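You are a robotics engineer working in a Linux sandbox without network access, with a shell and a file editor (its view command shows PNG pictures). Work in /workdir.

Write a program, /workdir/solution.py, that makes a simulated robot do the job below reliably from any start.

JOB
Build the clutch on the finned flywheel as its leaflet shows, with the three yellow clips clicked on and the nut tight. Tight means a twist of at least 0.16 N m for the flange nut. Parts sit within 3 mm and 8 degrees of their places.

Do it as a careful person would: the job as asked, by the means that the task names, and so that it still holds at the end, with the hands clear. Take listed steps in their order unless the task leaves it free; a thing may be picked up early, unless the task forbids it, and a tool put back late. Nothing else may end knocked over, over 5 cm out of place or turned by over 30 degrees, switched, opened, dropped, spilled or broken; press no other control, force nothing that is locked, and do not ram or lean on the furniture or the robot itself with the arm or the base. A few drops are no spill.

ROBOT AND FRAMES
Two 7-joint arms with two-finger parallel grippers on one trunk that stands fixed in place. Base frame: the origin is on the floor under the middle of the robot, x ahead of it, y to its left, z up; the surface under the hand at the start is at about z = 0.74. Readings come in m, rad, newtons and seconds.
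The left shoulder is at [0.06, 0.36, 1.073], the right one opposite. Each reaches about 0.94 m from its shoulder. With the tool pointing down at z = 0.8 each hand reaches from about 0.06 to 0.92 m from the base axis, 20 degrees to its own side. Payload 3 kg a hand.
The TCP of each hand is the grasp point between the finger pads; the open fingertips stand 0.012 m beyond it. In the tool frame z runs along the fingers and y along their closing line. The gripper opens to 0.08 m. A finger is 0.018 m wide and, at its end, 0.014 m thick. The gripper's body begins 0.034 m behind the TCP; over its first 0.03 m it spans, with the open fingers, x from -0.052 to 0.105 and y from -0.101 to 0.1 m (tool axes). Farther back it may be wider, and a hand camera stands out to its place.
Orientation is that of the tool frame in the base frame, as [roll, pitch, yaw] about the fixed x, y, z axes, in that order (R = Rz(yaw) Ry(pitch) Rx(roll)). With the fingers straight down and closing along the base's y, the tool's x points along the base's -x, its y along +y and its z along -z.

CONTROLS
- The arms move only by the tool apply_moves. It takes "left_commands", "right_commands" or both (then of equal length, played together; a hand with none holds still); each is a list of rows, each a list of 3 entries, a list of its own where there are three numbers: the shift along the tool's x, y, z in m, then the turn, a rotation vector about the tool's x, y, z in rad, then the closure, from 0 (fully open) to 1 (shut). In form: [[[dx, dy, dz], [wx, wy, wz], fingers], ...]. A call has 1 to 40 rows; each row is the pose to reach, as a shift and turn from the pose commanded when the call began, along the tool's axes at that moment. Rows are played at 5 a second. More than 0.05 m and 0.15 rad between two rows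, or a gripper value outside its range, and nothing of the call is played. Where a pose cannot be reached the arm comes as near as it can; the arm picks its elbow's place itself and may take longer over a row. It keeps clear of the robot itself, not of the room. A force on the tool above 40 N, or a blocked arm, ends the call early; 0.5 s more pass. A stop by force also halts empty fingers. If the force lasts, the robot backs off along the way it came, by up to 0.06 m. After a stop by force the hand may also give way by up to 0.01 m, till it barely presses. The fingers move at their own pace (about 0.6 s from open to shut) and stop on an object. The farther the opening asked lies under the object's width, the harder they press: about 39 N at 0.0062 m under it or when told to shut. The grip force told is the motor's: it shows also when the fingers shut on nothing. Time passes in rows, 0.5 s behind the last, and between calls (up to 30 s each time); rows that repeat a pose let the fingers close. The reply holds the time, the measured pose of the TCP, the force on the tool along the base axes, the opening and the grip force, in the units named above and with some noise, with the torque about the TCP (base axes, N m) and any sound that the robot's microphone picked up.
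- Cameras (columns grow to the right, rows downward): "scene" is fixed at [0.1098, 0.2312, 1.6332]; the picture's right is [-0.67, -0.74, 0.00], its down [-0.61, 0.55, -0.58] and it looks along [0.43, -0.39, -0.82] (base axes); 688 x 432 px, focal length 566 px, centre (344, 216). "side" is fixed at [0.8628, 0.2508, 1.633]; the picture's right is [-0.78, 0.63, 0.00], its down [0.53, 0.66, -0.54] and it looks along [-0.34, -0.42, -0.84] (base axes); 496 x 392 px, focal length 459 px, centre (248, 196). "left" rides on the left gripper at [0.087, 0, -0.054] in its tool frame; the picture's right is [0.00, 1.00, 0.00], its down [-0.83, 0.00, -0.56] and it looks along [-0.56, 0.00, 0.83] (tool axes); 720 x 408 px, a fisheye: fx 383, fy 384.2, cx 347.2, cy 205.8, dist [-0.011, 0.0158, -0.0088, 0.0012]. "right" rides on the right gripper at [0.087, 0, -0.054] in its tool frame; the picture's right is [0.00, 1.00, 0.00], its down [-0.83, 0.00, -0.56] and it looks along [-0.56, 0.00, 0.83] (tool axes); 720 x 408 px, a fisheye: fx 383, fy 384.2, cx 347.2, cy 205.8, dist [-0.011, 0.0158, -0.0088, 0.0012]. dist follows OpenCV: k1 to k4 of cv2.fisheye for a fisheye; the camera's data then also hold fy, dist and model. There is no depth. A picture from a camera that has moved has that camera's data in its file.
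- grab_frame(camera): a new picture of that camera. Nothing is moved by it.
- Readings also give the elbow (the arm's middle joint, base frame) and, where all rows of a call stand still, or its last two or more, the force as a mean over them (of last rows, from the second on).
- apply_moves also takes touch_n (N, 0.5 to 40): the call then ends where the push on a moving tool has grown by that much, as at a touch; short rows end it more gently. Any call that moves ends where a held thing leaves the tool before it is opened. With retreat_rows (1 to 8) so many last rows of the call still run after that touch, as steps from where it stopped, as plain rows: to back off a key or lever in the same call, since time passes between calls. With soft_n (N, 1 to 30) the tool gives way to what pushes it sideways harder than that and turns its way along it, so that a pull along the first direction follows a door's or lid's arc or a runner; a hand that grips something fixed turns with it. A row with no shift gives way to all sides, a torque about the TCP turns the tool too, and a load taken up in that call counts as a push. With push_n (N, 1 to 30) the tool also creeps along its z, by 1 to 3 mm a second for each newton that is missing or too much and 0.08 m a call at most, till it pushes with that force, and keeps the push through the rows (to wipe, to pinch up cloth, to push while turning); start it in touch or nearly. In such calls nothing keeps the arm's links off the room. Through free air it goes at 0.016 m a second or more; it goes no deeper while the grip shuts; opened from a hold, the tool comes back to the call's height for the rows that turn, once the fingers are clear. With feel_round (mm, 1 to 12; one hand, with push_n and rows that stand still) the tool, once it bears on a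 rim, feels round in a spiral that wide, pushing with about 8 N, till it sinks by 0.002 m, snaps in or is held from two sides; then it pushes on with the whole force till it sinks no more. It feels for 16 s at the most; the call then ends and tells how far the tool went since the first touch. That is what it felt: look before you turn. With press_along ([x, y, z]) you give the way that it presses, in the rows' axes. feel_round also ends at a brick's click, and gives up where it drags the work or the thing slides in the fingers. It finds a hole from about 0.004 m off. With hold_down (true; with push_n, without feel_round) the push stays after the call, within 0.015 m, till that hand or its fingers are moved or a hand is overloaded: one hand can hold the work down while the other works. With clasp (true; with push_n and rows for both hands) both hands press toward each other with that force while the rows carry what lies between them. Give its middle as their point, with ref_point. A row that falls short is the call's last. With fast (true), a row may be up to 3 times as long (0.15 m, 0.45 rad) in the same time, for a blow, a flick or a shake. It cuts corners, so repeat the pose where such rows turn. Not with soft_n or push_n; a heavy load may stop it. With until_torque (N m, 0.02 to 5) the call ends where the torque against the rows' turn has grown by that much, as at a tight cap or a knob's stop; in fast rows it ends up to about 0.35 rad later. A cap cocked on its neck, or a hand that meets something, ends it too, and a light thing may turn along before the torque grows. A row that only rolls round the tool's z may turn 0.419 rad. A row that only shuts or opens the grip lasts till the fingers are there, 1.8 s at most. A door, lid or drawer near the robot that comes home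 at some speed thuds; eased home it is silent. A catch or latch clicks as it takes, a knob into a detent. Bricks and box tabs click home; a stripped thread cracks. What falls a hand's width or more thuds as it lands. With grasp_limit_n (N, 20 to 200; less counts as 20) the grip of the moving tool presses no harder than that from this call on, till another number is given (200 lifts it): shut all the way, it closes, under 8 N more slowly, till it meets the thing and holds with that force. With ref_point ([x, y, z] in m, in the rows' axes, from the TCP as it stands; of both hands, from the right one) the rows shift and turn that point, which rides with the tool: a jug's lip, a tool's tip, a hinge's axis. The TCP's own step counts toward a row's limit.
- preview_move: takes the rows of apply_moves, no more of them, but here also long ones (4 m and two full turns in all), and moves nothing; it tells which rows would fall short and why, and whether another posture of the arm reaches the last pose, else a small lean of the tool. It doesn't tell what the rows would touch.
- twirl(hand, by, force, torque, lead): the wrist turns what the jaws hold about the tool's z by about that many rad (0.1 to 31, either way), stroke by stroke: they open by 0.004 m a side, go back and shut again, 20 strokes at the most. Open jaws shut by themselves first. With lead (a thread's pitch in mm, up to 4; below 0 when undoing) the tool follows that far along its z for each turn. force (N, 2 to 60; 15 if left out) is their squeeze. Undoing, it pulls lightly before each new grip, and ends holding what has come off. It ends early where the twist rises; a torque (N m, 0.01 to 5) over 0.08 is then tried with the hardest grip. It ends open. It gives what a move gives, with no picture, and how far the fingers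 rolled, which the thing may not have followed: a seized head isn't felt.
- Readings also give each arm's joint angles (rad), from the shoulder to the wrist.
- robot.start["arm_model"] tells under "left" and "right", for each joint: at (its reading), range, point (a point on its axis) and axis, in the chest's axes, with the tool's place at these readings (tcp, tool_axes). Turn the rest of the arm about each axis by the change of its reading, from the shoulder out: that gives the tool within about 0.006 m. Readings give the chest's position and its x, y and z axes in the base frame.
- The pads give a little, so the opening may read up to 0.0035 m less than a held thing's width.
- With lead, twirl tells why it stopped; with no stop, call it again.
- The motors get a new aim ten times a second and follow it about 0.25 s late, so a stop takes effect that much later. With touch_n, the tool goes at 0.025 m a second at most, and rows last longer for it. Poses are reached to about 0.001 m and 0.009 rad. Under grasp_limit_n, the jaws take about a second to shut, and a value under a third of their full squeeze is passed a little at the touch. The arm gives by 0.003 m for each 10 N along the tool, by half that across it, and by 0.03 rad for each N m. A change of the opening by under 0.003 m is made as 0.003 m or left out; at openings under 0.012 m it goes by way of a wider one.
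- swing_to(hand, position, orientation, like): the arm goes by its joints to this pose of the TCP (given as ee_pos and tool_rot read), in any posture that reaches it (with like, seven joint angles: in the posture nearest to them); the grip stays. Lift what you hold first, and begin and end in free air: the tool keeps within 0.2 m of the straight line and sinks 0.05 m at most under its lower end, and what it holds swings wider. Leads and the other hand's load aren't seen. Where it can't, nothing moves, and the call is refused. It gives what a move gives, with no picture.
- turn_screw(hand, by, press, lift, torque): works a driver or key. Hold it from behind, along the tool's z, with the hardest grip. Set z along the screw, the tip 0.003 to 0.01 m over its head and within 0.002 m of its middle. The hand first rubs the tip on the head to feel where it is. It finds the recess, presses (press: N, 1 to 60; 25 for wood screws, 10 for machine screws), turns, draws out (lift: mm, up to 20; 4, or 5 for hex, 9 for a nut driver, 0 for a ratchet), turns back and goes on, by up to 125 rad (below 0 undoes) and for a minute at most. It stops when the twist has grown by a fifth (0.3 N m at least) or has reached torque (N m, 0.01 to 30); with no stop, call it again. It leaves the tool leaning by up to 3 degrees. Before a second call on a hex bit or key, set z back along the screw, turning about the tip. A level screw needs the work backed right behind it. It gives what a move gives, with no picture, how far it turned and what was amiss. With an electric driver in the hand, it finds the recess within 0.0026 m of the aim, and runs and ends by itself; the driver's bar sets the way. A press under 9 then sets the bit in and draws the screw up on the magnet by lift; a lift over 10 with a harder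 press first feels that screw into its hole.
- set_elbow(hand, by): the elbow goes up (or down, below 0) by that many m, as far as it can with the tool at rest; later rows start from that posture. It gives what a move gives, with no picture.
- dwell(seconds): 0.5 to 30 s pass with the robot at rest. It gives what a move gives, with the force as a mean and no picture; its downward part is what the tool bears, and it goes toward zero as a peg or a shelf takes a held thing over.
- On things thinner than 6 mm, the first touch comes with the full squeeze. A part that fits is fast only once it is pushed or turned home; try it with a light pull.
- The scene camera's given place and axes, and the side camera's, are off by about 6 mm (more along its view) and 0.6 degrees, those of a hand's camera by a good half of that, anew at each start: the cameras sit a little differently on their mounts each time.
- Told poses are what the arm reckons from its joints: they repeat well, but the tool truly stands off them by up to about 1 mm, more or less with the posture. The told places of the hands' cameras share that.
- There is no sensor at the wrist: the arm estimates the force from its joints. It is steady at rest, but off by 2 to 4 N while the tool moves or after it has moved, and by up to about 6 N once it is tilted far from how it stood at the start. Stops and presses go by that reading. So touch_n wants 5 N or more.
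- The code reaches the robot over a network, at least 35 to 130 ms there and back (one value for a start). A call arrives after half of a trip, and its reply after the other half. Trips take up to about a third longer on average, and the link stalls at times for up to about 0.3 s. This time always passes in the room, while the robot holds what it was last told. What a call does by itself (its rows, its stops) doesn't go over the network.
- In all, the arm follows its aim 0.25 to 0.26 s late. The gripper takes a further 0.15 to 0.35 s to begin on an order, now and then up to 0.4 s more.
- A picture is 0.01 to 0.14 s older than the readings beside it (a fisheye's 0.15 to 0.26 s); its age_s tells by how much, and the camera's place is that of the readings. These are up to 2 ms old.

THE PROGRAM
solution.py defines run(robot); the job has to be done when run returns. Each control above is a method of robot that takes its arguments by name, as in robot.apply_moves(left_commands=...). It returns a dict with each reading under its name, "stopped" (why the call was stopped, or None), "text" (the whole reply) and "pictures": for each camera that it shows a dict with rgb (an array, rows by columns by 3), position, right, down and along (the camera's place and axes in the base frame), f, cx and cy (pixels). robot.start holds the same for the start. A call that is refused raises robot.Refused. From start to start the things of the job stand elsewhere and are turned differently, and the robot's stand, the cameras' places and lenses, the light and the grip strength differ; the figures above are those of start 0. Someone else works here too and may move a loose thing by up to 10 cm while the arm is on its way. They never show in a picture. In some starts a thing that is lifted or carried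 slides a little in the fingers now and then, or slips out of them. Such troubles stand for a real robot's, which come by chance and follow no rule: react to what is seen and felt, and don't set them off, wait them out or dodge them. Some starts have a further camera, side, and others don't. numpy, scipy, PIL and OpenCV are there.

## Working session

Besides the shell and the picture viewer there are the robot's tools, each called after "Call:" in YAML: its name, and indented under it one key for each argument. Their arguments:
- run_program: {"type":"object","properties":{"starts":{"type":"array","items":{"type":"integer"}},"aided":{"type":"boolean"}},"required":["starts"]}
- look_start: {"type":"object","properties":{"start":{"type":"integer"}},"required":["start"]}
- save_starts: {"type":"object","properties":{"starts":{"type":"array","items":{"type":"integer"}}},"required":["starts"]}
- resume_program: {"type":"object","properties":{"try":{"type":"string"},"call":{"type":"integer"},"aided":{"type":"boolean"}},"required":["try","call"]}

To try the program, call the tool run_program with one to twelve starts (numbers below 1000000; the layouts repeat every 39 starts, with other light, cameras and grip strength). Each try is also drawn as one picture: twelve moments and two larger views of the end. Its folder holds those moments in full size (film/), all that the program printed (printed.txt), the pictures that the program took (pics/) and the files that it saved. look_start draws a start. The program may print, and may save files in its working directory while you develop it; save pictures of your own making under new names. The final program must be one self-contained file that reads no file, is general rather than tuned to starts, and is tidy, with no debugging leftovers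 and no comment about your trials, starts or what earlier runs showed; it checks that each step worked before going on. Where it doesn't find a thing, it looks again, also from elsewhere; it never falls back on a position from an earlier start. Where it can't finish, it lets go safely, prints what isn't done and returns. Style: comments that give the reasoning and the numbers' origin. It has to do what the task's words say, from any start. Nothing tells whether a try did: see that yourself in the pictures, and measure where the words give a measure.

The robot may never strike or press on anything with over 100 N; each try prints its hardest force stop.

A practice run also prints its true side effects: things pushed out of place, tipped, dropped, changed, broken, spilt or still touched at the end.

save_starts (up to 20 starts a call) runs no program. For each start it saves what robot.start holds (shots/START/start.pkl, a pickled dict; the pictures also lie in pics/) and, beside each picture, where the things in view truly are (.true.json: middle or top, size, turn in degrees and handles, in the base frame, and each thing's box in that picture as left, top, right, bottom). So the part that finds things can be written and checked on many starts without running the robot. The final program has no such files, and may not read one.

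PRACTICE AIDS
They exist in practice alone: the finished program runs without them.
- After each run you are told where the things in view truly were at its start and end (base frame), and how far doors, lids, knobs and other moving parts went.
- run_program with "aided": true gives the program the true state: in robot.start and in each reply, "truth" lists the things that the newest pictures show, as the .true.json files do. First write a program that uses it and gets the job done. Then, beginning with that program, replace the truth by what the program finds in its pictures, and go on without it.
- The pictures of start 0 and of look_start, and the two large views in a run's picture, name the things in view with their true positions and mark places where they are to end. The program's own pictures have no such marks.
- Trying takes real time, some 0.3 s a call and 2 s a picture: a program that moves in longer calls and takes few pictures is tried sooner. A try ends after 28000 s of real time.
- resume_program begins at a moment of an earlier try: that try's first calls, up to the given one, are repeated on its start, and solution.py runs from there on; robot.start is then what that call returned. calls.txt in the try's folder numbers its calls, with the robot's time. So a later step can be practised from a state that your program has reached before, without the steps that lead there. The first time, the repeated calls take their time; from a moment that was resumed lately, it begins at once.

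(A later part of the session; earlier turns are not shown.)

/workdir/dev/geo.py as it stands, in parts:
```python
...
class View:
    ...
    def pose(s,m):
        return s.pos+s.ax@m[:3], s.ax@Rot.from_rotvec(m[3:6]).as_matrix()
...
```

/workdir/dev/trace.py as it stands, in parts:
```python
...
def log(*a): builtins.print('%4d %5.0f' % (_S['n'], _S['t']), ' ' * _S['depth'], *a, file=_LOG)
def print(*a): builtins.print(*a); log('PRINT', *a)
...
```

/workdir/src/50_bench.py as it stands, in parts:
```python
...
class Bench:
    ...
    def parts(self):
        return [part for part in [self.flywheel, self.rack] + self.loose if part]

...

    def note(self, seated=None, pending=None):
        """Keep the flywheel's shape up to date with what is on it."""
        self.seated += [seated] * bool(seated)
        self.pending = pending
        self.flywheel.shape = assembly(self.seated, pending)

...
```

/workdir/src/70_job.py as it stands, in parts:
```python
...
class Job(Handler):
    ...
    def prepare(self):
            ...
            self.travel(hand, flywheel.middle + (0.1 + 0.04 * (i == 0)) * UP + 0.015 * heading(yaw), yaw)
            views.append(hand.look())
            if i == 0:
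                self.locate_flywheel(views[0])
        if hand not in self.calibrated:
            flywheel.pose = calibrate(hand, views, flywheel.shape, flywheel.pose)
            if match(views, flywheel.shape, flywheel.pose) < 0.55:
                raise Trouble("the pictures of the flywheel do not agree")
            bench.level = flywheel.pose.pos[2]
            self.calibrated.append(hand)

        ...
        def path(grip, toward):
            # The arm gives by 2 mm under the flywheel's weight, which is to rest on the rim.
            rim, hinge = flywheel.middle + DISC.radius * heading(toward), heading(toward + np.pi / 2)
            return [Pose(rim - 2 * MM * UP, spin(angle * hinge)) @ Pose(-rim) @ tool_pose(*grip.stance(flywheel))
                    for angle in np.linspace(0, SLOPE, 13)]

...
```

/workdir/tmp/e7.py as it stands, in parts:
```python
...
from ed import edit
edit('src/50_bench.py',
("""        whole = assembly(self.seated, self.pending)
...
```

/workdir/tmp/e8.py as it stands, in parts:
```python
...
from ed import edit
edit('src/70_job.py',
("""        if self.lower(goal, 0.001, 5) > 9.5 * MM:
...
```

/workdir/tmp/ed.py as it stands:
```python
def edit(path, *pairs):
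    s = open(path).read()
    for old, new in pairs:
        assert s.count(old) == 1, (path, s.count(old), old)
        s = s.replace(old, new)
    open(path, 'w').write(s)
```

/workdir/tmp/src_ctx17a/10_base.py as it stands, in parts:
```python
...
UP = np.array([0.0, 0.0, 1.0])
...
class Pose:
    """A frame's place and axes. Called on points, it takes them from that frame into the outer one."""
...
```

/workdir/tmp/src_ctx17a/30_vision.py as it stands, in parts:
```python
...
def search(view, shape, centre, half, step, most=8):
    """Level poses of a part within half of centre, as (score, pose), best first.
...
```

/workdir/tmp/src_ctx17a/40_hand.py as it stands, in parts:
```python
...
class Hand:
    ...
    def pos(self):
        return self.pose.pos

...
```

```bash
cd /workdir && grep -v "route ->\|swing" runs/072_start217/log.txt | awk '$1>=40 && $1<=215' | cut -c1-170 | head -150
```

```text
  40    41    look -> pic 12 yaw -0.00 lean 0.00
  40    41    map_out -> None
  40    41   survey -> fw [747.2 -73.4   0. ] y90.0 t0.00; drum [ 592. -398.]; bush [ 630. -128.]; shoe [ 516. -211.]; shoe [701.  30.]; shoe [658. 134.]; nut [ 657. -239
  43    58    look -> pic 13 yaw 0.64 lean -0.00
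  46    60    look -> pic 14 yaw 0.64 lean -0.00
  46    60    find_rest -> [596.1  -8.   15. ] y0.0 t0.00 m1.00 
  46    60    find_rest -> [595.2  37.5  15. ] y0.0 t0.00 m0.97 
  46    60    find_rest -> [595.1  83.9  15. ] y0.0 t0.00 m0.89 
  46    60   look_at_shims -> [594.6  37.3  -0. ] y90.0 t0.00
  46    60   find_fallen spots [[598.0, 284.0], [1010.0, 138.0], [690.0, 331.0], [598.0, 356.0], [1008.0, -460.0], [669.0, 412.0], [591.0, 414.0], [942.0, 349.0]]
  46    60   examine flywheel [747.2 -73.4   0. ] y90.0 t0.00 right yaw 0.26 lean 0.00 feel 0
  49    64    look -> pic 15 yaw 0.26 lean 0.00
  49    64    locate_by_drum -> None
  49    64    locate -> True flywheel [747.6 -72.   -0.2] y91.5 t0.00 m0.65 
  49    64   fetch flywheel
  49    64    take flywheel [747.6 -72.   -0.2] y91.5 t0.00 right yaw 0.29 lean 0.00 feel 0
  50    67     . r [747.1 -73.6 100.4] o26.2 g0 F [0.5, 1.4, 0.8] Tz -0.27 e-246  
  51    68     . r [747.6 -71.7  96.3] o26.2 g0 F [-0.1, -0.2, -0.4] Tz -0.12 e-244  
  53    69     look -> pic 16 yaw 0.29 lean 0.00
  54    70     . r [747.1 -72.   88.9] o26.2 g0 F [0.2, 0.1, 1.1] Tz -0.15 e-245  
  55    72     . r [747.5 -72.   55.3] o26.2 g0 F [1.6, 1.0, 1.2] Tz -0.11 e-242 {'touch_n': 8} 
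  56    75     . r [746.9 -72.   54.7] o11.4 g38 F [0.6, 1.4, 0.3] Tz -0.09 e-242  
  58    76     look -> pic 17 yaw 0.28 lean 0.00
  58    76       refit flywheel [ 0.  -0.1  0.1] m0.92
  59    78     . r [747.7 -71.7  69.6] o11.4 g38 F [0.1, 1.8, -4.1] Tz -0.18 e-243  
  59    78    put_down flywheel
  60    82      . r [699.8 -50.1  65.4] o11.4 g38 F [1.4, 1.5, -3.6] Tz -0.26 e-241  
  60    82     carry -> True
  61    84     . r [699.3 -50.2  54.6] o11.4 g38 F [-0.3, 1.2, -3.0] Tz -0.1 e-240 {'touch_n': 6} 
  62    85     . r [699.1 -50.1  55.1] o26.6 g0 F [0.3, 1.3, -0.8] Tz -0.04 e-240  
  63    86     . r [699.2 -50.3 100.3] o26.6 g0 F [0.8, -0.5, -0.9] Tz -0.34 e-246  
  64    88   . r [699.2 -50.2 100.3] o79.4 g0 F [0.7, -0.5, -0.7] Tz -0.34 e-246  
  67    90   look -> pic 18 yaw 0.53 lean -0.00
  67    90   locate_by_drum -> None
  67    90   locate -> True flywheel [700.  -50.2  -0.2] y105.2 t0.00 m0.65 
  70    94   look -> pic 19 yaw -0.86 lean 0.00
  73   100   look -> pic 20 yaw 1.94 lean -0.00
  76   104   look -> pic 21 yaw 3.34 lean -0.00
  76   104  prepare -> right fw [700.2 -50.1  -1.5] y105.3 t0.00 m0.73 mount [-2.5 -1.6  3.4]
  76   104  mount ======== shim
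  76   104   examine shim [596.1  -8.   15. ] y0.0 t0.00 right yaw -0.00 lean 0.00 feel 0
  79   111    look -> pic 22 yaw -0.00 lean 0.00
  79   111    locate -> True shim [595.5  -7.7  15. ] y0.0 t0.00 m1.00 
  79   111   take shim [595.5  -7.7  15. ] y0.0 t0.00 right yaw -0.00 lean 0.00 feel 0
  80   112    . r [595.8  -7.6  99. ] o23.9 g0 F [0.8, 1.4, 0.2] Tz -0.19 e-223  
  81   114    . r [596.   -8.2  55.3] o23.9 g0 F [0.7, 2.7, 0.4] Tz -0.13 e-216  
  83   115    look -> pic 23 yaw -0.00 lean 0.00
  84   116    . r [595.2  -7.6  46.4] o23.9 g0 F [-0.1, 2.0, 1.7] Tz -0.28 e-212  
  85   116    . r [595.   -7.7  46. ] o23.9 g0 F [0.1, 1.9, 1.4] Tz -0.24 e-212  
  86   117    . r [596.2  -7.1  47.5] o23.9 g0 F [0.0, 2.9, -0.6] Tz -0.31 e-213  
  87   119    . r [595.2  -8.8  24.8] o23.9 g0 F [0.7, 1.2, 1.2] Tz -0.17 e-209 {'touch_n': 8} 
  88   121    . r [595.2  -8.8  25. ] o16.0 g38 F [0.8, 1.2, 1.3] Tz -0.21 e-209  
  90   122    look -> pic 24 yaw -0.00 lean 0.00
  90   122      refit shim [ 0.6 -0.   0. ] m0.95
  91   123    . r [595.4  -8.7  39.9] o16.0 g37 F [0.8, 1.2, -1.1] Tz -0.37 e-212  
  92   126    . r [651.8 -98.6  55.3] o16.0 g38 F [-0.2, 0.7, -0.4] Tz -0.21 e-274  
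  92   126   carry -> True
  94   126   look -> pic 25 yaw 0.79 lean 0.00
  94   126     refit shim [ 0.  -0.1  0. ] m0.95
  94   126   load shim [ 0.3 -0.1 10.1] shift [ 0.  -0.1  0. ] tilt 0.02 m0.95 
  94   126   measure_flywheel -> [700.3 -49.7  -1.4] y105.3 t0.00 m0.96
  95   128   . r [682.3 -67.6  55.7] o16.0 g37 F [0.5, 1.9, 0.6] Tz -0.28 e-261  
  95   128   line_up 
  97   129    look -> pic 26 yaw 0.79 lean 0.00
  97   129      refit shim [-0.1  0.2 -0.1] m0.85
  97   129    load shim [0.2 0.1 9.9] shift [-0.1  0.2 -0.1] tilt 0.01 m0.85 
  97   129    measure_flywheel -> [700.2 -49.7  -1.3] y105.1 t0.00 m0.95
  97   129   line_up -> goal [682.5 -67.6  28.6] off [-0.3 -0.1 27. ]
  98   131    . r [682.3 -67.6  46.8] o16.0 g38 F [-2.7, -0.8, 6.8] Tz -0.21 e-260 {'touch_n': 9} 
  98   131   lower -> 3.3
  98   131   line_up 
  99   132    . r [682.4 -67.5  49.7] o16.0 g38 F [0.1, 0.6, -0.6] Tz -0.39 e-260  
 100   133    . r [682.4 -67.7  52.9] o16.0 g38 F [0.2, 1.3, -0.1] Tz -0.33 e-260  
 102   134    look -> pic 27 yaw 0.79 lean 0.00
 102   134      refit shim [ 3.3 -0.1  4.6] m0.52
 102   134    load shim [ 3.5 -0.2 14.6] shift [ 3.3 -0.3  4.6] tilt 0.01 m0.52 
 102   134   PRINT Putting it back, as the shim has slid in the fingers.
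 102   134   put_down shim
 103   136     . r [682.3 -67.5  84. ] o16.0 g38 F [1.1, 1.0, 0.5] Tz -0.27 e-264  
 104   139     . r [573.5 -82.   22.3] o16.0 g38 F [1.0, 1.7, -0.9] Tz -0.25 e-222  
 104   139    carry -> True
 105   140    . r [573.4 -82.   12.7] o16.0 g38 F [0.8, 1.1, 0.6] Tz -0.12 e-219 {'touch_n': 6} 
 106   142    . r [573.3 -82.   12.7] o23.9 g0 F [0.8, 1.1, 0.6] Tz -0.14 e-218  
 107   143    . r [572.9 -82.2  99.7] o23.9 g0 F [0.8, 1.6, -1.6] Tz -0.26 e-242  
 107   143  mount ======== shim
 107   143   examine shim [570.  -80.   -1.5] y0.0 t0.00 right yaw -0.52 lean 0.00 feel 1
 110   146    look -> pic 28 yaw -0.52 lean 0.00
 110   146    locate -> True shim [573.4 -82.4  -1.5] y0.0 t0.00 m1.00 
 110   146   take shim [573.4 -82.4  -1.5] y0.0 t0.00 right yaw 0.79 lean 0.00 feel 1
 111   147    . r [570.3 -80.   98.6] o23.9 g0 F [1.3, 0.8, 0.1] Tz -0.21 e-255  
 113   151    . r [574.1 -82.1  40.6] o23.9 g0 F [-0.1, 1.0, 0.8] Tz -0.11 e-244  
 115   152    look -> pic 29 yaw 0.79 lean 0.00
 116   153    . r [574.1 -82.5  33. ] o23.9 g0 F [-0.2, 1.5, 0.8] Tz -0.14 e-243  
 117   154    . r [573.8 -82.   32.4] o23.9 g0 F [0.6, 1.4, -0.5] Tz -0.19 e-243  
 118   155    . r [573.9 -81.8  13.6] o23.9 g0 F [0.5, 1.4, -0.3] Tz -0.17 e-238 {'touch_n': 8} 
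 119   157    . r [573.9 -81.6  11.4] o23.9 g0 F [0.2, 0.8, 0.2] Tz -0.19 e-237 {'touch_n': 5} ['stopped in row 6 (right hand): the force on the tool changed by as much a
 120   158    . r [573.9 -81.7  11.4] o23.6 g0 F [-2.4, 0.7, 8.1] Tz -0.09 e-238  
 121   159    . r [574.8 -81.3  11.3] o14.8 g38 F [-0.4, 1.3, 6.9] Tz -0.13 e-238  
 123   160    look -> pic 30 yaw 0.78 lean 0.00
 123   160      refit shim [-1.5  0.  -0. ] m1.00
 124   162    . r [573.6 -81.4  23.4] o14.8 g38 F [0.4, 2.6, -1.0] Tz -0.34 e-240  
 125   163    . r [575.2 -81.5  26.2] o14.8 g38 F [0.1, 1.4, -0.4] Tz -0.34 e-242  
 126   164    . r [574.9 -81.4  35.9] o14.8 g38 F [1.2, 1.1, -0.8] Tz -0.21 e-245  
 127   165    . r [ 651.4 -100.    56.6] o14.8 g38 F [0.3, 0.9, 0.8] Tz -0.24 e-256  
 127   165   carry -> True
 129   166   look -> pic 31 yaw 0.79 lean 0.00
 129   166     refit shim [ 0.  -0.   0.1] m0.89
 129   166   load shim [-0.4 -0.  12.9] shift [ 0.  -0.   0.1] tilt 0.01 m0.89 
 129   166   measure_flywheel -> [700.2 -49.8  -1.4] y105.5 t0.00 m0.98
 130   168   . r [681.7 -68.3  56.3] o14.8 g38 F [0.0, 0.6, 0.2] Tz -0.14 e-241  
 130   168   line_up 
 132   169    look -> pic 32 yaw 0.79 lean 0.00
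 132   169      refit shim [-0.  0. -0.] m1.00
 132   169    load shim [-0.5  0.  12.8] shift [-0.1  0.1 -0.1] tilt 0.01 m1.00 
 132   169    measure_flywheel -> [700.1 -49.8  -1.5] y105.2 t0.00 m0.95
 133   170    . r [682.9 -68.5  55.6] o14.8 g38 F [0.6, 0.3, 1.8] Tz -0.23 e-242  
 134   170    . r [681.5 -67.9  54.3] o14.8 g38 F [1.0, 0.9, 0.2] Tz -0.25 e-242  
 136   171    look -> pic 33 yaw 0.79 lean 0.00
 136   171      refit shim [ 0. -0.  0.] m0.95
 136   171    load shim [-0.5 -0.  12.8] shift [ 0. -0.  0.] tilt 0.00 m0.95 
 136   171    measure_flywheel -> [700.3 -49.8  -1.4] y104.5 t0.00 m0.92
 136   171   line_up -> goal [681.9 -67.9  31.4] off [-0.4  0.1 23. ]
 137   173    . r [682.1 -67.5  43.1] o14.8 g38 F [1.0, 0.8, -0.1] Tz -0.19 e-240 {'touch_n': 9} 
 137   173   lower -> -0.4
 138   175   . r [682.1 -67.5  43.1] o22.8 g0 F [1.0, 0.9, -0.1] Tz -0.17 e-240  
 139   176   . r [681.8 -67.5  99.3] o22.8 g0 F [0.7, 1.7, -0.2] Tz -0.25 e-249  
 139   176   make_sure shim
 142   178     look -> pic 34 yaw 0.79 lean -0.00
 142   178     measure_flywheel -> [699.9 -50.   -1.5] y105.3 t0.00 m0.72
 142   178    find_on_seat -> shim [0.2 0.5 1.4] y-108.2 t0.49 m0.96 
 142   178  mount ======== shim
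 142   178   examine shim [594.4  37.6  15. ] y0.0 t0.00 right yaw 3.14 lean 0.00 feel 0
 145   184    look -> pic 35 yaw 3.14 lean -0.00
 145   184    locate -> True shim [596.5  38.4  15. ] y0.0 t0.00 m0.97 
 145   184   take shim [596.5  38.4  15. ] y0.0 t0.00 right yaw 3.14 lean 0.00 feel 0
 146   185    . r [594.6  37.5  98.8] o31.9 g0 F [1.4, 0.5, -0.1] Tz -0.26 e-207  
 147   187    . r [594.6  37.5  98.8] o23.9 g0 F [1.4, 0.4, -0.1] Tz -0.26 e-207  
 148   188    . r [596.   37.7  54.9] o23.9 g0 F [0.7, -0.3, 0.7] Tz -0.21 e-197  
 150   189    look -> pic 36 yaw 3.14 lean 0.00
 151   190    . r [596.1  38.5  46.7] o23.9 g0 F [1.1, 1.0, 2.0] Tz -0.22 e-196  
 152   191    . r [597.   38.4  47. ] o23.9 g0 F [0.9, 1.1, 1.0] Tz -0.17 e-195  
 153   191    . r [596.1  38.7  47.1] o23.9 g0 F [0.6, 1.7, 0.6] Tz -0.22 e-195  
 154   193    . r [596.9  38.   25.2] o23.9 g0 F [0.0, 1.3, 1.0] Tz -0.13 e-193 {'touch_n': 8} 
 155   195    . r [596.8  38.1  25.4] o15.6 g38 F [-1.0, 0.9, 0.6] Tz -0.22 e-192  
 157   196    look -> pic 37 yaw 3.14 lean 0.00
 157   196      refit shim [0.1 0.1 0. ] m0.85
 158   197    . r [596.4  37.9  40.6] o15.6 g38 F [0.1, 1.6, -0.3] Tz -0.17 e-196  
 158   197   carry -> False
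 159   198   . r [596.8  38.1  97.9] o15.6 g38 F [0.5, 0.1, 0.4] Tz -0.22 e-205  
 160   201   line_up 
```

```bash
cd /workdir && grep -n "def calibrate" -A45 src/30_vision.py; grep -h "prepare ->" runs/0[5-7]*/log.txt | awk '{print $5,$7,$8,$9,$10,$11,$12,$13,$14,$15,$16,$17,$18}' | sed 's/\[ */[/g' | awk '!s[$(NF-2) $(NF-1) $NF]++' | head -80
```

```text
279:def calibrate(hand, views, shape=None, pose=None, reaches=(6, 4, 3, 2, 2)):
280-    """Correct the place of a hand's camera on its mount.
281-
282-    The finger pads fix it near the TCP. A part that was pictured from several
283-    sides also fixes its aim; that part's pose is found along with it.
284-    """
285-    # The unknowns are the mount, the part's pose and a shift for each picture. The mount is off by some 3 mm
286-    # and 0.35 degrees; told poses, by 0.2 mm between nearby postures.
287-    scale = np.r_[[3 * MM] * 3, [0.006] * 3, np.diag(spread(10, 3, 0, 0.1)), [0.2 * MM] * 3 * len(views)]
288-    total = np.zeros(len(scale))
289-    total[:6] = np.r_[hand.mount.pos - hand.told_mount.pos,
290-                      Rotation.from_matrix(hand.mount.axes @ hand.told_mount.axes.T).as_rotvec()] / scale[:6]
291-    for reach in reaches:
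292-        rows, gaps = [], []
293-        for i, view in enumerate(views):
294-            own = slice(12 + 3 * i, 15 + 3 * i)
295-            targets = [(pad_edges(view), None)]
296-            if shape:
297-                here = Pose(pose.pos + (total * scale)[own], pose.axes)
298-                targets.append((visible_edges(view, shape, here), here))
299-            for edges, here in targets:
300-                if not len(edges):
301-                    continue
302-                gap, pull = view.misses(edges, reach)
303-                row = np.zeros((len(gap), len(scale)))
304-                row[:, :3] = -pull @ view.tool.axes
305-                row[:, 3:6] = -np.cross(edges[:, :3] - view.camera.pos, pull) @ view.tool.axes
306-                if here:
307-                    row[:, 6:12] = np.c_[pull, np.cross(edges[:, :3] - here.pos, pull)]
308-                    row[:, own] = pull
309-                rows.append(row[~np.isnan(gap)] * scale)
310-                gaps.append(gap[~np.isnan(gap)])
311-        step = solve(np.vstack(rows), np.concatenate(gaps), total, reach)
312-        total += step
313-        hand.mount = hand.mount.nudged((step * scale)[:6])
314-        if shape:
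315-            pose = pose.nudged((step * scale)[6:12])
316-    return pose
317-
right [639.6 -266.5 -0.4] y21.0 t0.00 m0.81 mount [4.1 0.1 -1.1]
right [719.6 -50.4 0.2] y14.6 t0.00 m0.78 mount [-2.2 0.4 -0. ] 
right [624.3 -105.4 0.5] y48.1 t0.00 m0.80 mount [3.2 -2.1 -0.8]
right [564. -81.8 -0. ] y113.2 t0.00 m0.77 mount [2.8 -0.3 0.9]
right [729.5 -159.1 0. ] y7.0 t0.00 m0.77 mount [0.8 -2.1
right [729.2 -159. 0.1] y6.2 t0.00 m0.83 mount [0.8 -2.1 -3.
right [680.8 -137.7 -0.5] y71.4 t0.00 m0.79 mount [-4.6 2.7 1.6] 
right [535. -126.2 -0.2] y39.0 t0.00 m0.78 mount [3.9 0.6 2. ]
right [660.5 -128.1 -0.4] y45.2 t0.00 m0.77 mount [0.2 -2.6 -6.3]
right [446. -98.3 -0.5] y55.8 t0.00 m0.71 mount [-3.6 3.7 -0.2]  
right [435.6 -25.9 -0.1] y108.8 t0.00 m0.69 mount [3.3 0.4 4.1]  
right [639.6 -266.5 0.1] y20.5 t0.00 m0.77 mount [2.2 0.6 -0.3]
right [634.1 -139.5 0.1] y35.7 t0.00 m0.83 mount [4.2 -3.7 -2.5]
right [699.5 -304.6 -0.4] y22.2 t0.00 m0.79 mount [4.1 0.3 -1.1]
right [633.7 -139. -0.2] y35.9 t0.00 m0.77 mount [2.1 0. -2.
right [430.6 -135.7 -0.5] y110.0 t0.00 m0.81 mount [2.9 2.4 -0.3]
right [633.2 -129.2 -0.2] y38.3 t0.00 m0.77 mount [-6.9 -2.5 6.6] 
right [624.5 -105.6 0.5] y48.3 t0.00 m0.77 mount [3.3 -2. -0.8]
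right [564. -81.7 -0.1] y113.1 t0.00 m0.76 mount [2.8 -0.3 0.8] 
right [729.4 -159.1 0.1] y6.9 t0.00 m0.81 mount [0.7 -2. -3.1]
right [710.3 -160.3 -0. ] y14.8 t0.00 m0.85 mount [0.7 -2.
right [634.2 -139.6 0.1] y35.8 t0.00 m0.81 mount [4.1 -3.8 -2.5]
right [424.8 -23.2 -0.2] y82.9 t0.00 m0.72 mount [4.5 -1.2 -3.3] 
right [456.4 -62.2 -0. ] y52.6 t0.00 m0.77 mount [-5.6 -1.3 2.6] 
right [430.9 -136. -0.4] y110.0 t0.00 m0.80 mount [-6. -4.2 3.9] 
right [468.5 -159.7 0.2] y60.8 t0.00 m0.83 mount [-0.8 -1.6 2.4] 
right [624.2 -105.2 0.3] y48.1 t0.00 m0.74 mount [3. -1.9 -0.7]
right [653.9 -105.9 -0.4] y116.1 t0.00 m0.74 mount [-2.3 -0.3 -0.7] 
right [636.1 -130.5 0.3] y1.7 t0.00 m0.81 mount [-1.2 1.2 2.3] 
right [628.4 -129.9 -0.3] y60.9 t0.00 m0.77 mount [3.3 0.5 -0.3]
right [629.2 -130.3 0. ] y61.5 t0.00 m0.74 mount [3.3 0.5
right [610.6 -134.3 -0.5] y91.8 t0.00 m0.70 mount [-3.5 1.3 5. ]
right [627.9 -125.6 -1. ] y10.1 t0.00 m0.75 mount [-2. 0.1 3.4]
right [633.6 -130.1 0. ] y38.3 t0.00 m0.78 mount [1.5 1.7
right [535.5 -130.6 -0.3] y76.3 t0.00 m0.75 mount [-3.1 0.9 -0.9] 
right [730.4 -70.3 0.3] y14.7 t0.00 m0.78 mount [7.4 2.9 -1.6] 
right [642.5 -251.8 -0.5] y77.2 t0.00 m0.76 mount [-2.9 0.2 5. ]
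right [718.6 -230.1 -0.3] y27.4 t0.00 m0.78 mount [1.7 1.7 -1.8]
right [679.2 -150.2 -0.3] y16.0 t0.00 m0.79 mount [-1. -1.3 -2.9] 
right [486.7 -302.4 -0. ] y76.1 t0.00 m0.77 mount [-4.4 0.8 2.4]
right [548.7 -263.4 0. ] y113.6 t0.00 m0.79 mount [0.3 1.4 3.8]
right [458.8 -75.9 -0.4] y112.8 t0.00 m0.75 mount [-5. 4. 2.1]  
right [623.7 -105.4 0.2] y48.1 t0.00 m0.80 mount [2.1 0.2 -3.3]
right [579.5 -146.5 -1.1] y94.9 t0.00 m0.81 mount [-1.4 0.9 -2.4] 
right [563.7 -81.4 -0.2] y113.3 t0.00 m0.77 mount [-2.1 1.6 0.8]  
left [700.6 150.7 0.2] y90.1 t0.00 m0.76 mount [4.8 4.8 -7.2] 
left [710.4 19.6 -0.4] y29.1 t0.00 m0.77 mount [0.9 0.7 -3. ]
right [729.7 -159.3 0.2] y6.7 t0.00 m0.80 mount [4.6 2.5 3.1] 
right [699.5 -51.4 0.2] y104.9 t0.00 m0.73 mount [-3.3 -1.8 2.1]  
right [551.6 -201.4 -0.1] y35.8 t0.00 m0.72 mount [-3.5 2.2 2.4] 
right [704.6 -188.2 0.4] y100.2 t0.00 m0.82 mount [3.2 7. -2.8]
right [574.2 -289.3 0.4] y75.5 t0.00 m0.81 mount [0.7 -1.8 1.5]
right [699.3 -51.1 0.2] y104.7 t0.00 m0.78 mount [-3.4 -1.5 2.1]  
right [470.4 -199.9 0.1] y44.5 t0.00 m0.69 mount [-3.3 2.6 2.6] 
right [552. -201.2 0.2] y35.9 t0.00 m0.66 mount [-3.2 2.4 2.6] 
right [719.9 -170.6 0.5] y104.8 t0.00 m0.80 mount [-1.2 1. 3.2] 
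right [666.9 -177.6 -0.1] y52.3 t0.00 m0.77 mount [5.6 1.1 1.8] 
right [558.6 -74.1 -0.9] y26.5 t0.00 m0.76 mount [-1.2 -0.2 1.4]  
right [651.4 -150.4 -0.2] y15.3 t0.00 m0.79 mount [-0.7 -0.5 -1.2] 
right [680.1 -137. -1.1] y71.7 t0.00 m0.78 mount [6. -0.8 -8.6]
right [534.9 -126.5 -0.2] y39.0 t0.00 m0.80 mount [-4.6 2.1 1.9] 
right [660.6 -127.8 -0.3] y45.4 t0.00 m0.78 mount [0. -2.3 -3.
right [446.3 -97.8 0.4] y55.7 t0.00 m0.77 mount [1.2 0.9 1.8]  
right [720.5 -90.6 0.6] y119.2 t0.00 m0.79 mount [-1.1 1.1 3.2]  
right [666.9 -177.6 -0.1] y52.1 t0.00 m0.75 mount [5.6 1.3 1.7] 
right [680. -137.1 -1.1] y71.5 t0.00 m0.79 mount [5.9 -0.9 -8.7]
right [660.5 -128. -0.3] y45.2 t0.00 m0.80 mount [0.1 -2.4 -2.9]
right [490.2 -24.6 -0.1] y110.5 t0.00 m0.72 mount [0.4 -1.2 -2.7] 
right [640. -267.4 0.2] y20.5 t0.00 m0.76 mount [2.7 -1.6 2.2]
right [633.8 -139.1 -0. ] y36.1 t0.00 m0.77 mount [-0.7 -1.1 6.1]
right [425. -23.9 -0.4] y82.5 t0.00 m0.76 mount [-2.2 2.7 -1.3]  
right [456.4 -62.2 0.1] y52.2 t0.00 m0.73 mount [-3.8 2.8 11.9]  
right [431.7 -135.9 0.1] y110.0 t0.00 m0.75 mount [0.8 0.3 -1.4]
right [653.5 -105.3 -0.5] y116.3 t0.00 m0.79 mount [0.5 2. 3.3] 
right [468.5 -158.7 0.8] y60.9 t0.00 m0.79 mount [-0.9 2.9 6.7] 
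right [636.3 -129.8 0.4] y1.6 t0.00 m0.79 mount [-2.8 1.3 4.9] 
right [629.2 -130.6 0.5] y61.0 t0.00 m0.76 mount [-4.1 -2.4 2.1] 
right [611.4 -134.5 0.1] y91.7 t0.00 m0.75 mount [-2.9 -3.2 -1.1] 
right [636.7 -217.6 0.1] y13.5 t0.00 m0.81 mount [-0.9 -0.5 1.1] 
right [633.3 -130. 0.1] y38.4 t0.00 m0.76 mount [-1.8 1.7 -2.5] 
```

```bash
cd /workdir && cat > tmp/a1.py <<'EOF'
import glob,re,numpy as np,collections
rows=[]
num=r'(-?[0-9]+\.?[0-9]*)'
for f in sorted(glob.glob('runs/0[5-7]*/log.txt')):
    if int(f[5:8])<54: continue
    cur=None
    for l in open(f):
        m=re.search(r' take (\w+) \[\s*'+num+r'\s+'+num+r'\s+'+num,l)
        if m: cur=dict(run=f[5:17],call=l.split()[0],shape=m[1],z=float(m[4]),lu=0,fw=None,low=[]); rows.append(cur)
        if cur is None: continue
        m=re.search(r'measure_flywheel -> \[\s*'+num+r'\s+'+num+r'\s+'+num,l)
        if m and cur['fw'] is None: cur['fw']=float(m[3])
        if re.search(r' line_up $',l.rstrip('\n')): cur['lu']+=1
        m=re.search(r'lower -> '+num,l)
        if m: cur['low'].append(float(m[1]))
        if 'make_sure' in l or 'PRINT' in l: cur=None
for sh in ('shim','shoe','clip','bush','drum','nut'):
    r=[c for c in rows if c['shape']==sh and c['low']]
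    for c in r:
        z=c['z']; z=min((z-b for b in (0,6,15)),key=abs); c['d']=z-c['fw']
    out=[]
    for lo,hi in ((-3,-0.5),(-0.5,-0.25),(-0.25,0.25),(0.25,0.5),(0.5,0.9),(0.9,3)):
        s=[c for c in r if lo<=c['d']<hi]; out.append('%d/%d'%(sum(c['lu']>1 for c in s),len(s)))
    print(sh,out)
    print('    ',[(c['run'],c['call'],round(c['d'],1),c['low']) for c in r if c['lu']>1][:30])
EOF
python3 tmp/a1.py
```

```text
shim ['0/14', '0/37', '1/154', '1/19', '1/4', '6/11']
     [('058_start162', '118', 0.7, [4.3]), ('058_start166', '62', 0.4, [3.6, 0.4]), ('066_start184', '112', 0.9, [3.1]), ('066_start184', '205', 0.9, [3.7]), ('066_start186', '62', 1.1, [3.4]), ('067_start186', '62', 1.0, [4.3]), ('072_start216', '90', -0.1, [3.7, 3.8]), ('072_start217', '79', 1.4, [3.3]), ('072_start217', '175', 1.3, [5.1, 5.4])]
shoe ['0/5', '1/26', '2/168', '0/12', '0/5', '1/1']
     [('058_start160', '271', 0.1, [6.0, 5.6]), ('058_start162', '191', 1.0, [15.5, -0.2]), ('066_start184', '434', 0.1, [7.4, 6.6]), ('068_start199', '183', -0.5, [14.8, 14.0])]
clip ['0/3', '0/16', '1/164', '0/9', '0/5', '0/1']
     [('072_start216', '956', -0.1, [5.4, 5.5])]
bush ['0/1', '0/14', '0/40', '0/1', '0/3', '0/0']
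     []
drum ['0/0', '0/2', '0/46', '0/6', '0/1', '0/1']
     []
nut ['2/14', '2/22', '0/18', '0/2', '0/0', '0/0']
     [('056_start153', '654', -0.5, [9.9, 7.5]), ('058_start160', '574', -0.8, [9.6, 7.2]), ('058_start165', '470', -0.6, [9.8, 9.4]), ('061_start174', '590', -0.3, [9.8, 9.7])]
```

```bash
cd /workdir && cat > tmp/e1.py <<'EOF'
import sys; sys.path.insert(0,'tmp'); from ed import edit
edit('src/70_job.py',
('''            bench.level = flywheel.pose.pos[2]
''','''            bench.set_level(flywheel.pose.pos[2])
'''))
edit('src/50_bench.py',
('''    def note(self, seated=None, pending=None):
''','''    def set_level(self, level):
        """The parts go along, as the camera looks aslant: 1 mm wrong in height puts a held part 1.3 mm off its pin."""
        for part in self.parts()[1:]:
            part.pose = Pose((level - self.level) * UP) @ part.pose
        self.level = level

    def note(self, seated=None, pending=None):
'''))
EOF
python3 tmp/e1.py; awk 'length>120' src/*.py; grep -v "route ->\|swing" runs/072_start216/log.txt | awk '($1>=55 && $1<=118) || ($1>=950 && $1<=985)' | cut -c1-170 | head -170
```

```text
  56    78   look -> pic 17 yaw 1.78 lean 0.00
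  59    82   look -> pic 18 yaw 3.18 lean -0.00
  59    82  prepare -> right fw [ 729.9 -160.     0.1] y6.8 t0.00 m0.78 mount [-5.4 -0.2  6.5]
  59    82  mount ======== shim
  59    82   examine shim [646.2  -5.8  15. ] y0.0 t0.00 right yaw -0.01 lean 0.00 feel 0
  62    89    look -> pic 19 yaw -0.01 lean 0.00
  62    89    locate -> True shim [645.3  -6.4  15. ] y0.0 t0.00 m1.00 
  62    89   take shim [645.3  -6.4  15. ] y0.0 t0.00 right yaw -0.01 lean 0.00 feel 0
  63    91    . r [646.3  -5.8 100.7] o24.5 g0 F [0.2, 0.5, -1.3] Tz 0.12 e-222  
  64    92    . r [645.6  -6.1  55.2] o24.5 g0 F [1.1, 0.4, -2.2] Tz -0.03 e-214  
  66    93    look -> pic 20 yaw -0.01 lean 0.00
  67    94    . r [645.7  -6.2  47.6] o24.5 g0 F [-1.1, 0.7, -0.8] Tz 0.05 e-213  
  68    96    . r [646.   -6.4  24.3] o24.5 g0 F [-0.4, 0.2, -0.5] Tz 0.06 e-208 {'touch_n': 8} 
  69    97    . r [645.7  -6.6  24.4] o15.8 g42 F [-0.7, -1.0, -0.5] Tz 0.06 e-208  
  71    98    look -> pic 21 yaw -0.01 lean 0.00
  71    98      refit shim [ 0.1 -0.   0. ] m1.00
  72   100    . r [646.2  -6.5  39.1] o15.8 g42 F [-0.9, -0.1, -1.2] Tz -0.2 e-212  
  73   102    . r [ 688.1 -104.4   56.6] o15.8 g42 F [0.1, 0.7, -1.7] Tz 0.03 e-224  
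  73   102   carry -> True
  75   103   look -> pic 22 yaw -0.93 lean 0.00
  75   103     refit shim [ 0. -0.  0.] m0.95
  75   103   load shim [ 0.  -0.1  9.4] shift [ 0. -0.  0.] tilt 0.00 m0.95 
  75   103   measure_flywheel -> [ 729.7 -160.1    0.2] y7.0 t0.00 m0.95
  76   105   . r [ 714.2 -140.7   57.4] o14.9 g42 F [-0.2, -0.1, -0.1] Tz -0.02 e-239  
  76   105   line_up 
  78   106    look -> pic 23 yaw -0.93 lean 0.00
  78   106      refit shim [0.1 0.  0.1] m0.95
  78   106    load shim [ 0.1 -0.   9.5] shift [0.1 0.  0.1] tilt 0.01 m0.95 
  78   106    measure_flywheel -> [ 729.9 -160.1    0.4] y6.6 t0.00 m0.89
  79   107    . r [ 714.8 -139.8   55.4] o14.9 g42 F [1.1, 2.8, -0.9] Tz 0.03 e-240  
  81   108    look -> pic 24 yaw -0.93 lean 0.00
  81   108      refit shim [0.1 0.  0.1] m0.95
  81   108    load shim [ 0.1 -0.   9.5] shift [0. 0. 0.] tilt 0.01 m0.95 
  81   108    measure_flywheel -> [ 729.7 -159.7    0.4] y6.7 t0.00 m0.94
  81   108   line_up -> goal [ 714.6 -139.5   29.9] off [ 0.1 -0.3 25.1]
  82   109    . r [ 714.7 -139.5   44.9] o14.9 g42 F [1.5, 1.3, -1.2] Tz 0.08 e-237 {'touch_n': 9} 
  82   109   lower -> -0.2
  83   111   . r [ 714.8 -139.9   44.8] o22.9 g0 F [0.6, 1.3, -1.0] Tz 0.08 e-239  
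  84   112   . r [ 714.2 -139.8  100.5] o22.9 g0 F [2.8, -0.9, -2.4] Tz -0.12 e-245  
  84   112   make_sure shim
  87   114     look -> pic 25 yaw -0.92 lean 0.00
  87   114     measure_flywheel -> [ 730.  -160.2   -0.2] y6.9 t0.00 m0.79
  87   114    find_on_seat -> shim [-0.   0.2 -0.5] y0.0 t0.00 m1.00 
  87   114  mount ======== shim
  87   114   examine shim [645.5  39.8  15. ] y0.0 t0.00 right yaw 3.13 lean 0.00 feel 0
  90   122    look -> pic 26 yaw 3.13 lean -0.00
  90   122    locate -> True shim [645.5  40.   15. ] y0.0 t0.00 m0.97 
  90   122   take shim [645.5  40.   15. ] y0.0 t0.00 right yaw 3.13 lean 0.00 feel 0
  91   123    . r [645.6  39.9 100.9] o31.9 g0 F [1.7, 1.4, -2.1] Tz -0.02 e-200  
  92   125    . r [645.6  39.9 100.9] o23.9 g0 F [1.6, 1.4, -2.2] Tz -0.02 e-200  
  93   126    . r [645.4  39.6  55.2] o23.9 g0 F [0.9, 0.3, -2.1] Tz -0.04 e-194  
  95   127    look -> pic 27 yaw 3.13 lean 0.00
  96   128    . r [644.6  40.3  46.5] o23.9 g0 F [-0.1, -1.3, 0.4] Tz 0.06 e-193  
  97   130    . r [644.8  40.   24.9] o23.9 g0 F [0.1, -1.1, -0.2] Tz 0.09 e-190 {'touch_n': 8} 
  98   131    . r [644.9  40.2  25.3] o15.8 g42 F [0.4, 0.9, -2.0] Tz 0.02 e-190  
 100   132    look -> pic 28 yaw 3.13 lean 0.00
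 100   132      refit shim [-0.7 -0.   0. ] m0.95
 101   133    . r [644.9  40.   40. ] o15.8 g42 F [0.0, 1.0, -2.5] Tz -0.22 e-193  
 101   133   carry -> False
 102   135   . r [644.9  39.8 101. ] o15.8 g42 F [1.4, -0.3, -0.7] Tz 0.01 e-200  
 103   137   line_up 
 105   138    look -> pic 29 yaw 3.26 lean -0.00
 105   138      refit shim [ 0.  -0.   0.1] m1.00
 105   138    load shim [-0.8 -0.  10.4] shift [ 0.  -0.   0.1] tilt 0.01 m1.00 
 105   138    measure_flywheel -> [ 730.1 -159.6    0.1] y7.3 t0.00 m0.88
 106   140    . r [ 756.2 -157.1  100.2] o15.8 g42 F [0.5, 1.2, -1.0] Tz -0.06 e-281  
 107   142    . r [ 755.5 -156.6   55. ] o15.8 g42 F [2.3, -0.3, -1.8] Tz 0.14 e-279 {'touch_n': 8} 
 108   143    . r [ 756.4 -156.    55.4] o15.8 g42 F [0.1, -1.2, -2.0] Tz 0.07 e-279  
 109   144    . r [ 755.6 -156.6   54.1] o15.8 g42 F [-0.2, 0.2, -0.1] Tz 0.06 e-279  
 111   145    look -> pic 30 yaw 3.26 lean 0.00
 111   145      refit shim [-0.   0.1 -0. ] m0.90
 111   145    load shim [-0.8  0.1 10.3] shift [-0.   0.1 -0.1] tilt 0.01 m0.90 
 111   145    measure_flywheel -> [ 729.7 -159.8    0.2] y7.3 t0.00 m0.96
 111   145   line_up -> goal [ 755.6 -156.4   30.5] off [-0.  -0.2 23.7]
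 112   147    . r [ 756.3 -156.6   48.8] o15.8 g41 F [-1.2, -1.5, 5.0] Tz 0.08 e-278 {'touch_n': 9} 
 112   147   lower -> 3.7
 112   147   line_up 
 113   147    . r [ 755.8 -156.5   50.9] o15.8 g42 F [-1.0, -0.9, -3.3] Tz -0.04 e-279  
 114   148    . r [ 756.5 -157.    54.5] o15.8 g42 F [0.3, -0.4, -1.7] Tz -0.07 e-280  
 116   149    look -> pic 31 yaw 3.26 lean 0.00
 116   149      refit shim [-0.  -0.1 -0. ] m0.90
 116   149    load shim [-0.8 -0.1 10.3] shift [-0.  -0.1 -0. ] tilt 0.01 m0.90 
 116   149    measure_flywheel -> [ 729.6 -159.8    0.4] y7.0 t0.00 m0.96
 117   150    . r [ 756.2 -156.9   54.5] o15.8 g42 F [-0.5, -1.1, -1.3] Tz -0.04 e-280  
 118   151    . r [ 755.8 -156.8   54.4] o15.8 g42 F [-1.0, -1.4, -1.6] Tz -0.06 e-278  
 950  1266     . r [ 532.2 -125.    16.5] o23.2 g0 F [0.9, -1.7, -1.9] Tz 0.0 e-225  
 951  1268     . r [575.2 -50.2 100.6] o23.2 g0 F [1.1, -2.8, -1.7] Tz -0.19 e-194  
 951  1268  mount ======== clip
 951  1268   examine clip [ 530.  -130.     0.1] y0.0 t0.00 right yaw 1.31 lean 0.00 feel 0
 956  1274    look -> pic 232 yaw 1.31 lean 0.00
 956  1274    locate -> True clip [ 524.5 -126.2    0.1] y0.0 t0.00 m0.77 
 956  1274   take clip [ 524.5 -126.2    0.1] y0.0 t0.00 right yaw 1.31 lean 0.00 feel 0
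 957  1275    . r [ 529.8 -129.6  100.8] o23.2 g0 F [0.7, 1.0, 0.6] Tz -0.03 e-280  
 958  1276    . r [ 524.7 -126.1   45.7] o23.2 g0 F [-0.2, -0.1, -1.6] Tz -0.06 e-263  
 960  1277    look -> pic 233 yaw 1.31 lean 0.00
 961  1278    . r [ 526.  -124.9   37.5] o23.2 g0 F [0.7, -2.2, -2.0] Tz 0.04 e-261  
 962  1279    . r [ 525.4 -124.2   37.6] o23.2 g0 F [0.9, -1.4, -0.6] Tz -0.08 e-260  
 963  1281    . r [ 525.3 -125.    15.2] o23.2 g0 F [0.3, -0.6, -0.5] Tz 0.07 e-255 {'touch_n': 8} 
 964  1282    . r [ 525.3 -124.9   15.2] o13.3 g42 F [0.4, -0.7, -0.6] Tz 0.07 e-255  
 966  1283    look -> pic 234 yaw 1.31 lean 0.00
 966  1283      refit clip [-0.3 -0.2  0. ] m0.67
 967  1285    . r [ 525.4 -124.9   30.3] o13.3 g42 F [1.3, -1.7, -2.0] Tz -0.17 e-258  
 968  1288    . r [ 702.5 -226.3   60.3] o13.3 g42 F [0.9, 0.7, -1.6] Tz -0.17 e-306  
 968  1288   carry -> True
 970  1289   look -> pic 235 yaw 1.30 lean 0.00
 970  1289     refit clip [0. 0. 0.] m0.56
 970  1289   load clip [-0.7 -0.1 15.2] shift [0. 0. 0.] tilt 0.00 m0.56 
 970  1289   measure_flywheel -> [ 720.8 -160.8    0.2] y13.9 t0.00 m0.92
 971  1290   . r [ 713.6 -185.2   60.5] o13.3 g42 F [0.8, -2.3, -1.7] Tz -0.07 e-289  
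 971  1290   line_up 
 973  1291    look -> pic 236 yaw 1.30 lean 0.00
 973  1291      refit clip [0.  0.1 0. ] m0.59
 973  1291    load clip [-0.7 -0.1 15.2] shift [0.  0.1 0. ] tilt 0.00 m0.59 
 973  1291    measure_flywheel -> [ 720.7 -160.6    0.3] y13.7 t0.00 m0.73
 974  1292    . r [ 713.9 -185.7   58.5] o13.3 g42 F [0.7, -0.9, -0.7] Tz -0.03 e-290  
 975  1293    . r [ 713.3 -185.7   58.2] o13.3 g42 F [0.7, -1.2, -0.5] Tz -0.06 e-290  
 977  1294    look -> pic 237 yaw 1.30 lean 0.00
 977  1294      refit clip [-0.1  0.2 -0.1] m0.71
 977  1294    load clip [-0.8  0.  15. ] shift [-0.1  0.1 -0.1] tilt 0.00 m0.71 
 977  1294    measure_flywheel -> [ 721.  -160.4    0.3] y13.9 t0.00 m0.74
 978  1295    . r [ 713.3 -186.2   57.6] o13.3 g42 F [1.9, -1.3, -2.1] Tz -0.05 e-291  
 979  1296    . r [ 714.3 -185.5   58. ] o13.3 g42 F [0.0, -0.4, -0.6] Tz -0.09 e-288  
 981  1297    look -> pic 238 yaw 1.30 lean 0.00
 981  1297      refit clip [0.  0.1 0. ] m0.82
 981  1297    load clip [-0.7 -0.1 15.2] shift [ 0.1 -0.1  0.1] tilt 0.01 m0.82 
 981  1297    measure_flywheel -> [ 720.9 -160.7    0.3] y14.0 t0.00 m0.73
 982  1298    . r [ 713.9 -185.7   57.7] o13.3 g42 F [0.1, -0.7, -1.0] Tz -0.11 e-290  
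 984  1299    look -> pic 239 yaw 1.30 lean 0.00
 984  1299      refit clip [-0.   0.1 -0.1] m0.71
 984  1299    load clip [-0.8 -0.1 15.1] shift [-0.1 -0.  -0.1] tilt 0.01 m0.71 
 984  1299    measure_flywheel -> [ 720.9 -160.7    0.3] y13.9 t0.00 m0.75
 985  1300    . r [ 713.8 -185.7   57.8] o13.3 g42 F [0.0, -1.3, -2.2] Tz -0.13 e-289  
 985  1300   line_up -> goal [ 713.6 -185.8   49.2] off [0.2 0.1 8.6]
```

```bash
cd /workdir && grep -v "route ->\|swing\|look ->" runs/072_start217/log.txt | awk '($1>=405 && $1<=436) || ($1>=675 && $1<=712)' | cut -c1-170 | head -100
```

```text
 405   509    . r [ 512.8 -208.5   30.9] o50.5 g38 F [0.1, 1.0, -1.7] Tz -0.25 e-293  
 406   512    . r [627.6   3.1  60.6] o50.5 g38 F [-0.7, 1.7, -1.2] Tz -0.09 e-204  
 406   512   carry -> True
 408   513     refit shoe [-0.2 -0.1  0. ] m0.83
 408   513   load shoe [-3.6  1.5 17.4] shift [-0.2 -0.1  0. ] tilt 0.01 m0.83 
 408   513   measure_flywheel -> [699.2 -50.4  -1.4] y105.0 t0.00 m0.94
 409   516   . r [676.9 -34.6  60.4] o50.5 g38 F [0.2, 2.3, -1.6] Tz -0.2 e-217  
 409   516   line_up 
 411   517      refit shoe [-0.2 -0.1 -0. ] m0.89
 411   517    load shoe [-3.6  1.5 17.4] shift [-0. -0. -0.] tilt 0.01 m0.89 
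 411   517    measure_flywheel -> [699.3 -50.1  -1.3] y104.9 t0.00 m0.87
 412   518    . r [676.6 -33.9  59. ] o50.5 g38 F [-0.1, 0.9, -0.7] Tz -0.15 e-217  
 414   519      refit shoe [-0.2 -0.1 -0. ] m0.87
 414   519    load shoe [-3.6  1.5 17.4] shift [ 0.  0. -0.] tilt 0.01 m0.87 
 414   519    measure_flywheel -> [699.4 -50.2  -1.4] y104.8 t0.00 m0.86
 415   520    . r [677.8 -33.8  58.7] o50.5 g38 F [0.5, 2.1, -0.3] Tz -0.25 e-219  
 416   520    . r [677.1 -34.3  58.2] o50.5 g38 F [0.4, 1.3, 0.5] Tz -0.22 e-217  
 418   521      refit shoe [-0.2 -0.1 -0. ] m0.87
 418   521    load shoe [-3.6  1.5 17.4] shift [ 0.  0. -0.] tilt 0.01 m0.87 
 418   521    measure_flywheel -> [699.4 -50.3  -1.4] y105.1 t0.00 m0.89
 418   521   line_up -> goal [677.  -34.3  37.3] off [ 0.2 -0.1 21.1]
 419   524    . r [676.9 -34.8  39.9] o50.5 g38 F [0.1, 0.9, 0.5] Tz -0.12 e-215 {'touch_n': 13} 
 419   524   lower -> 0.1
 420   526   . r [676.9 -34.8  40. ] o58.5 g0 F [0.8, 0.8, 1.3] Tz -0.13 e-215  
 421   527   . r [676.9 -34.4  98.8] o58.5 g0 F [1.4, 0.1, -1.3] Tz -0.28 e-222  
 421   527   make_sure shoe
 424   529     measure_flywheel -> [699.1 -50.4  -1.7] y105.2 t0.00 m0.76
 424   529    find_on_seat -> shoe [0.4 0.3 0.9] y0.2 t0.03 m0.93 
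 424   529  mount ======== shoe
 424   529   examine shoe [691.9 -91.   -1.5] y-133.8 t0.00 right yaw 1.07 lean 0.00 feel 0
 427   536    locate -> True shoe [692.7 -90.7  -1.5] y-134.0 t0.00 m0.99 
 427   536   fetch shoe
 427   536    take shoe [692.7 -90.7  -1.5] y-134.0 t0.00 right yaw 1.06 lean 0.00 feel 0
 428   542     . r [ 685.6 -118.9   99.1] o54.7 g0 F [1.1, 1.1, -1.1] Tz -0.15 e-268  
 429   543     . r [ 686.5 -119.    40.7] o54.7 g0 F [-0.3, 1.5, 0.1] Tz -0.17 e-262  
 432   545     . r [ 686.8 -118.    33.7] o54.7 g0 F [1.0, 1.9, 0.4] Tz -0.11 e-261  
 433   546     . r [ 686.9 -118.2   11.5] o54.7 g0 F [0.6, 1.6, -0.6] Tz -0.16 e-258 {'touch_n': 8} 
 434   548     . r [ 686.6 -118.2   11.4] o0.0 g27 F [1.6, 1.2, 0.3] Tz -0.1 e-258  
 434   548  PRINT Setback 3: the jaws closed to 0.0 mm on the shoe.
 435   550  . r [ 686.6 -118.2   11.4] o8.0 g0 F [1.6, 1.2, 0.3] Tz -0.1 e-258  
 436   552  . r [ 686.8 -118.6   98.9] o8.0 g0 F [0.2, 1.1, 0.1] Tz -0.15 e-270  
 436   552  prepare 
 436   552   survey {}
 675   872      refit clip [0.  0.2 0. ] m0.94
 675   872    load clip [ 0.3 -0.1 15.3] shift [-0. -0. -0.] tilt 0.01 m0.94 
 675   872    measure_flywheel -> [687.6   3.   -1.7] y118.0 t0.00 m0.61
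 676   872    . r [674.1 -17.8  56.2] o12.5 g38 F [0.6, 2.3, 0.8] Tz -0.17 e-213  
 676   872   line_up -> goal [674.3 -18.1  47.4] off [-0.2  0.3  8.8]
 677   875    . r [674.8 -17.6  52.1] o12.5 g38 F [0.2, 2.4, -0.8] Tz -0.15 e-213 {'touch_n': 5} ['stopped in row 8 (right hand): the force on the tool changed by as much
 677   875   lower -> 4.7
 678   879   . r [676.  -16.5  47.2] o12.5 g38 F [1.5, 3.4, 1.4] Tz -0.25 e-213 {'touch_n': 28} ['heard: snap', 'stopped in row 21 (right hand): the force on the tool cha
 679   881   . r [675.2 -17.7  46.2] o20.5 g0 F [0.3, 1.3, -1.0] Tz -0.28 e-214  
 680   882   . r [674.5 -17.5  98.8] o20.5 g0 F [0.8, 2.5, -0.2] Tz -0.1 e-221  
 680   882   make_sure clip
 683   884     measure_flywheel -> [689.9   3.7  -1.9] y117.6 t0.00 m0.64
 683   884    find_on_seat -> clip None m0.57 None
 686   887     measure_flywheel -> [689.6   3.4  -1.8] y117.9 t0.00 m0.71
 686   887    find_on_seat -> clip [-0.   0.4  2.6] y-0.0 t0.01 m1.00 
 686   887    push_home clip
 687   889     . r [688.7  18.7 108. ] o0.0 g29 F [0.8, 1.2, -0.8] Tz -0.16 e-214  
 689   894      . r [675.9 -18.5  55. ] o0.0 g30 F [0.9, 1.0, -0.3] Tz -0.19 e-220 {'touch_n': 6} 
 689   894     lower -> -0.3
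 690   898     . r [677.2 -18.1  54. ] o0.0 g30 F [1.8, 0.8, 2.5] Tz -0.12 e-220 {'touch_n': 30} ['stopped in row 18 (right hand): the force on the tool changed by as muc
 691   900     . r [676.2 -18.5  52.8] o30.0 g0 F [1.0, 0.5, 0.0] Tz -0.1 e-219  
 692   901     . r [676.1 -18.5  99.2] o30.0 g0 F [1.6, 1.3, 1.0] Tz -0.18 e-227  
 695   903     measure_flywheel -> [689.9   4.4  -1.9] y117.6 t0.00 m0.68
 695   903    find_on_seat -> clip [-0.   0.5  2.8] y-0.0 t0.01 m1.00 
 695   903    push_home clip
 696   905     . r [687.8  18.1 108. ] o0.0 g29 F [-0.3, 0.4, -0.2] Tz -0.24 e-213  
 698   910      . r [676.  -17.   55.4] o0.0 g29 F [1.8, 1.6, 0.4] Tz -0.18 e-220 {'touch_n': 6} 
 698   910     lower -> 0.0
 699   914     . r [676.9 -16.7  54. ] o0.0 g30 F [0.4, 0.4, 2.9] Tz -0.23 e-220 {'touch_n': 30} ['stopped in row 18 (right hand): the force on the tool changed by as muc
 700   915     . r [675.9 -17.   52.9] o30.0 g0 F [1.1, 1.3, 0.8] Tz -0.21 e-220  
 701   916     . r [676.8 -17.6  99.1] o30.0 g0 F [0.4, 1.0, -1.1] Tz -0.3 e-228  
 704   919     measure_flywheel -> [690.1   4.6  -1.8] y117.5 t0.00 m0.68
 704   919    find_on_seat -> clip [-0.2  0.5  3.4] y-0.0 t0.01 m1.00 
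 704   919    push_home clip
 705   921     . r [688.3  19.2 108.2] o0.0 g30 F [2.0, 0.7, -0.9] Tz -0.15 e-212  
 707   926      . r [676.5 -17.1  55.8] o0.0 g30 F [1.3, 2.0, 0.7] Tz -0.27 e-218 {'touch_n': 6} 
 707   926     lower -> -0.3
 708   930     . r [677.3 -17.   54. ] o0.0 g30 F [1.0, -0.2, 2.1] Tz -0.25 e-218 {'touch_n': 30} ['stopped in row 20 (right hand): the force on the tool changed by as mu
 709   932     . r [676.3 -17.1  52.8] o30.0 g0 F [1.3, 1.8, -0.1] Tz -0.21 e-218  
 710   933     . r [676.4 -17.1  99.5] o30.0 g0 F [1.2, 1.2, -1.2] Tz -0.3 e-226  
 710   933  PRINT Setback 5: the clip does not go home.
 710   933  prepare 
 710   933   survey {}
 712   937    . l [379.9 359.9 309.8] o79.8 g0 F [0.2, -0.1, 0.1] Tz -0.02 e362  
```

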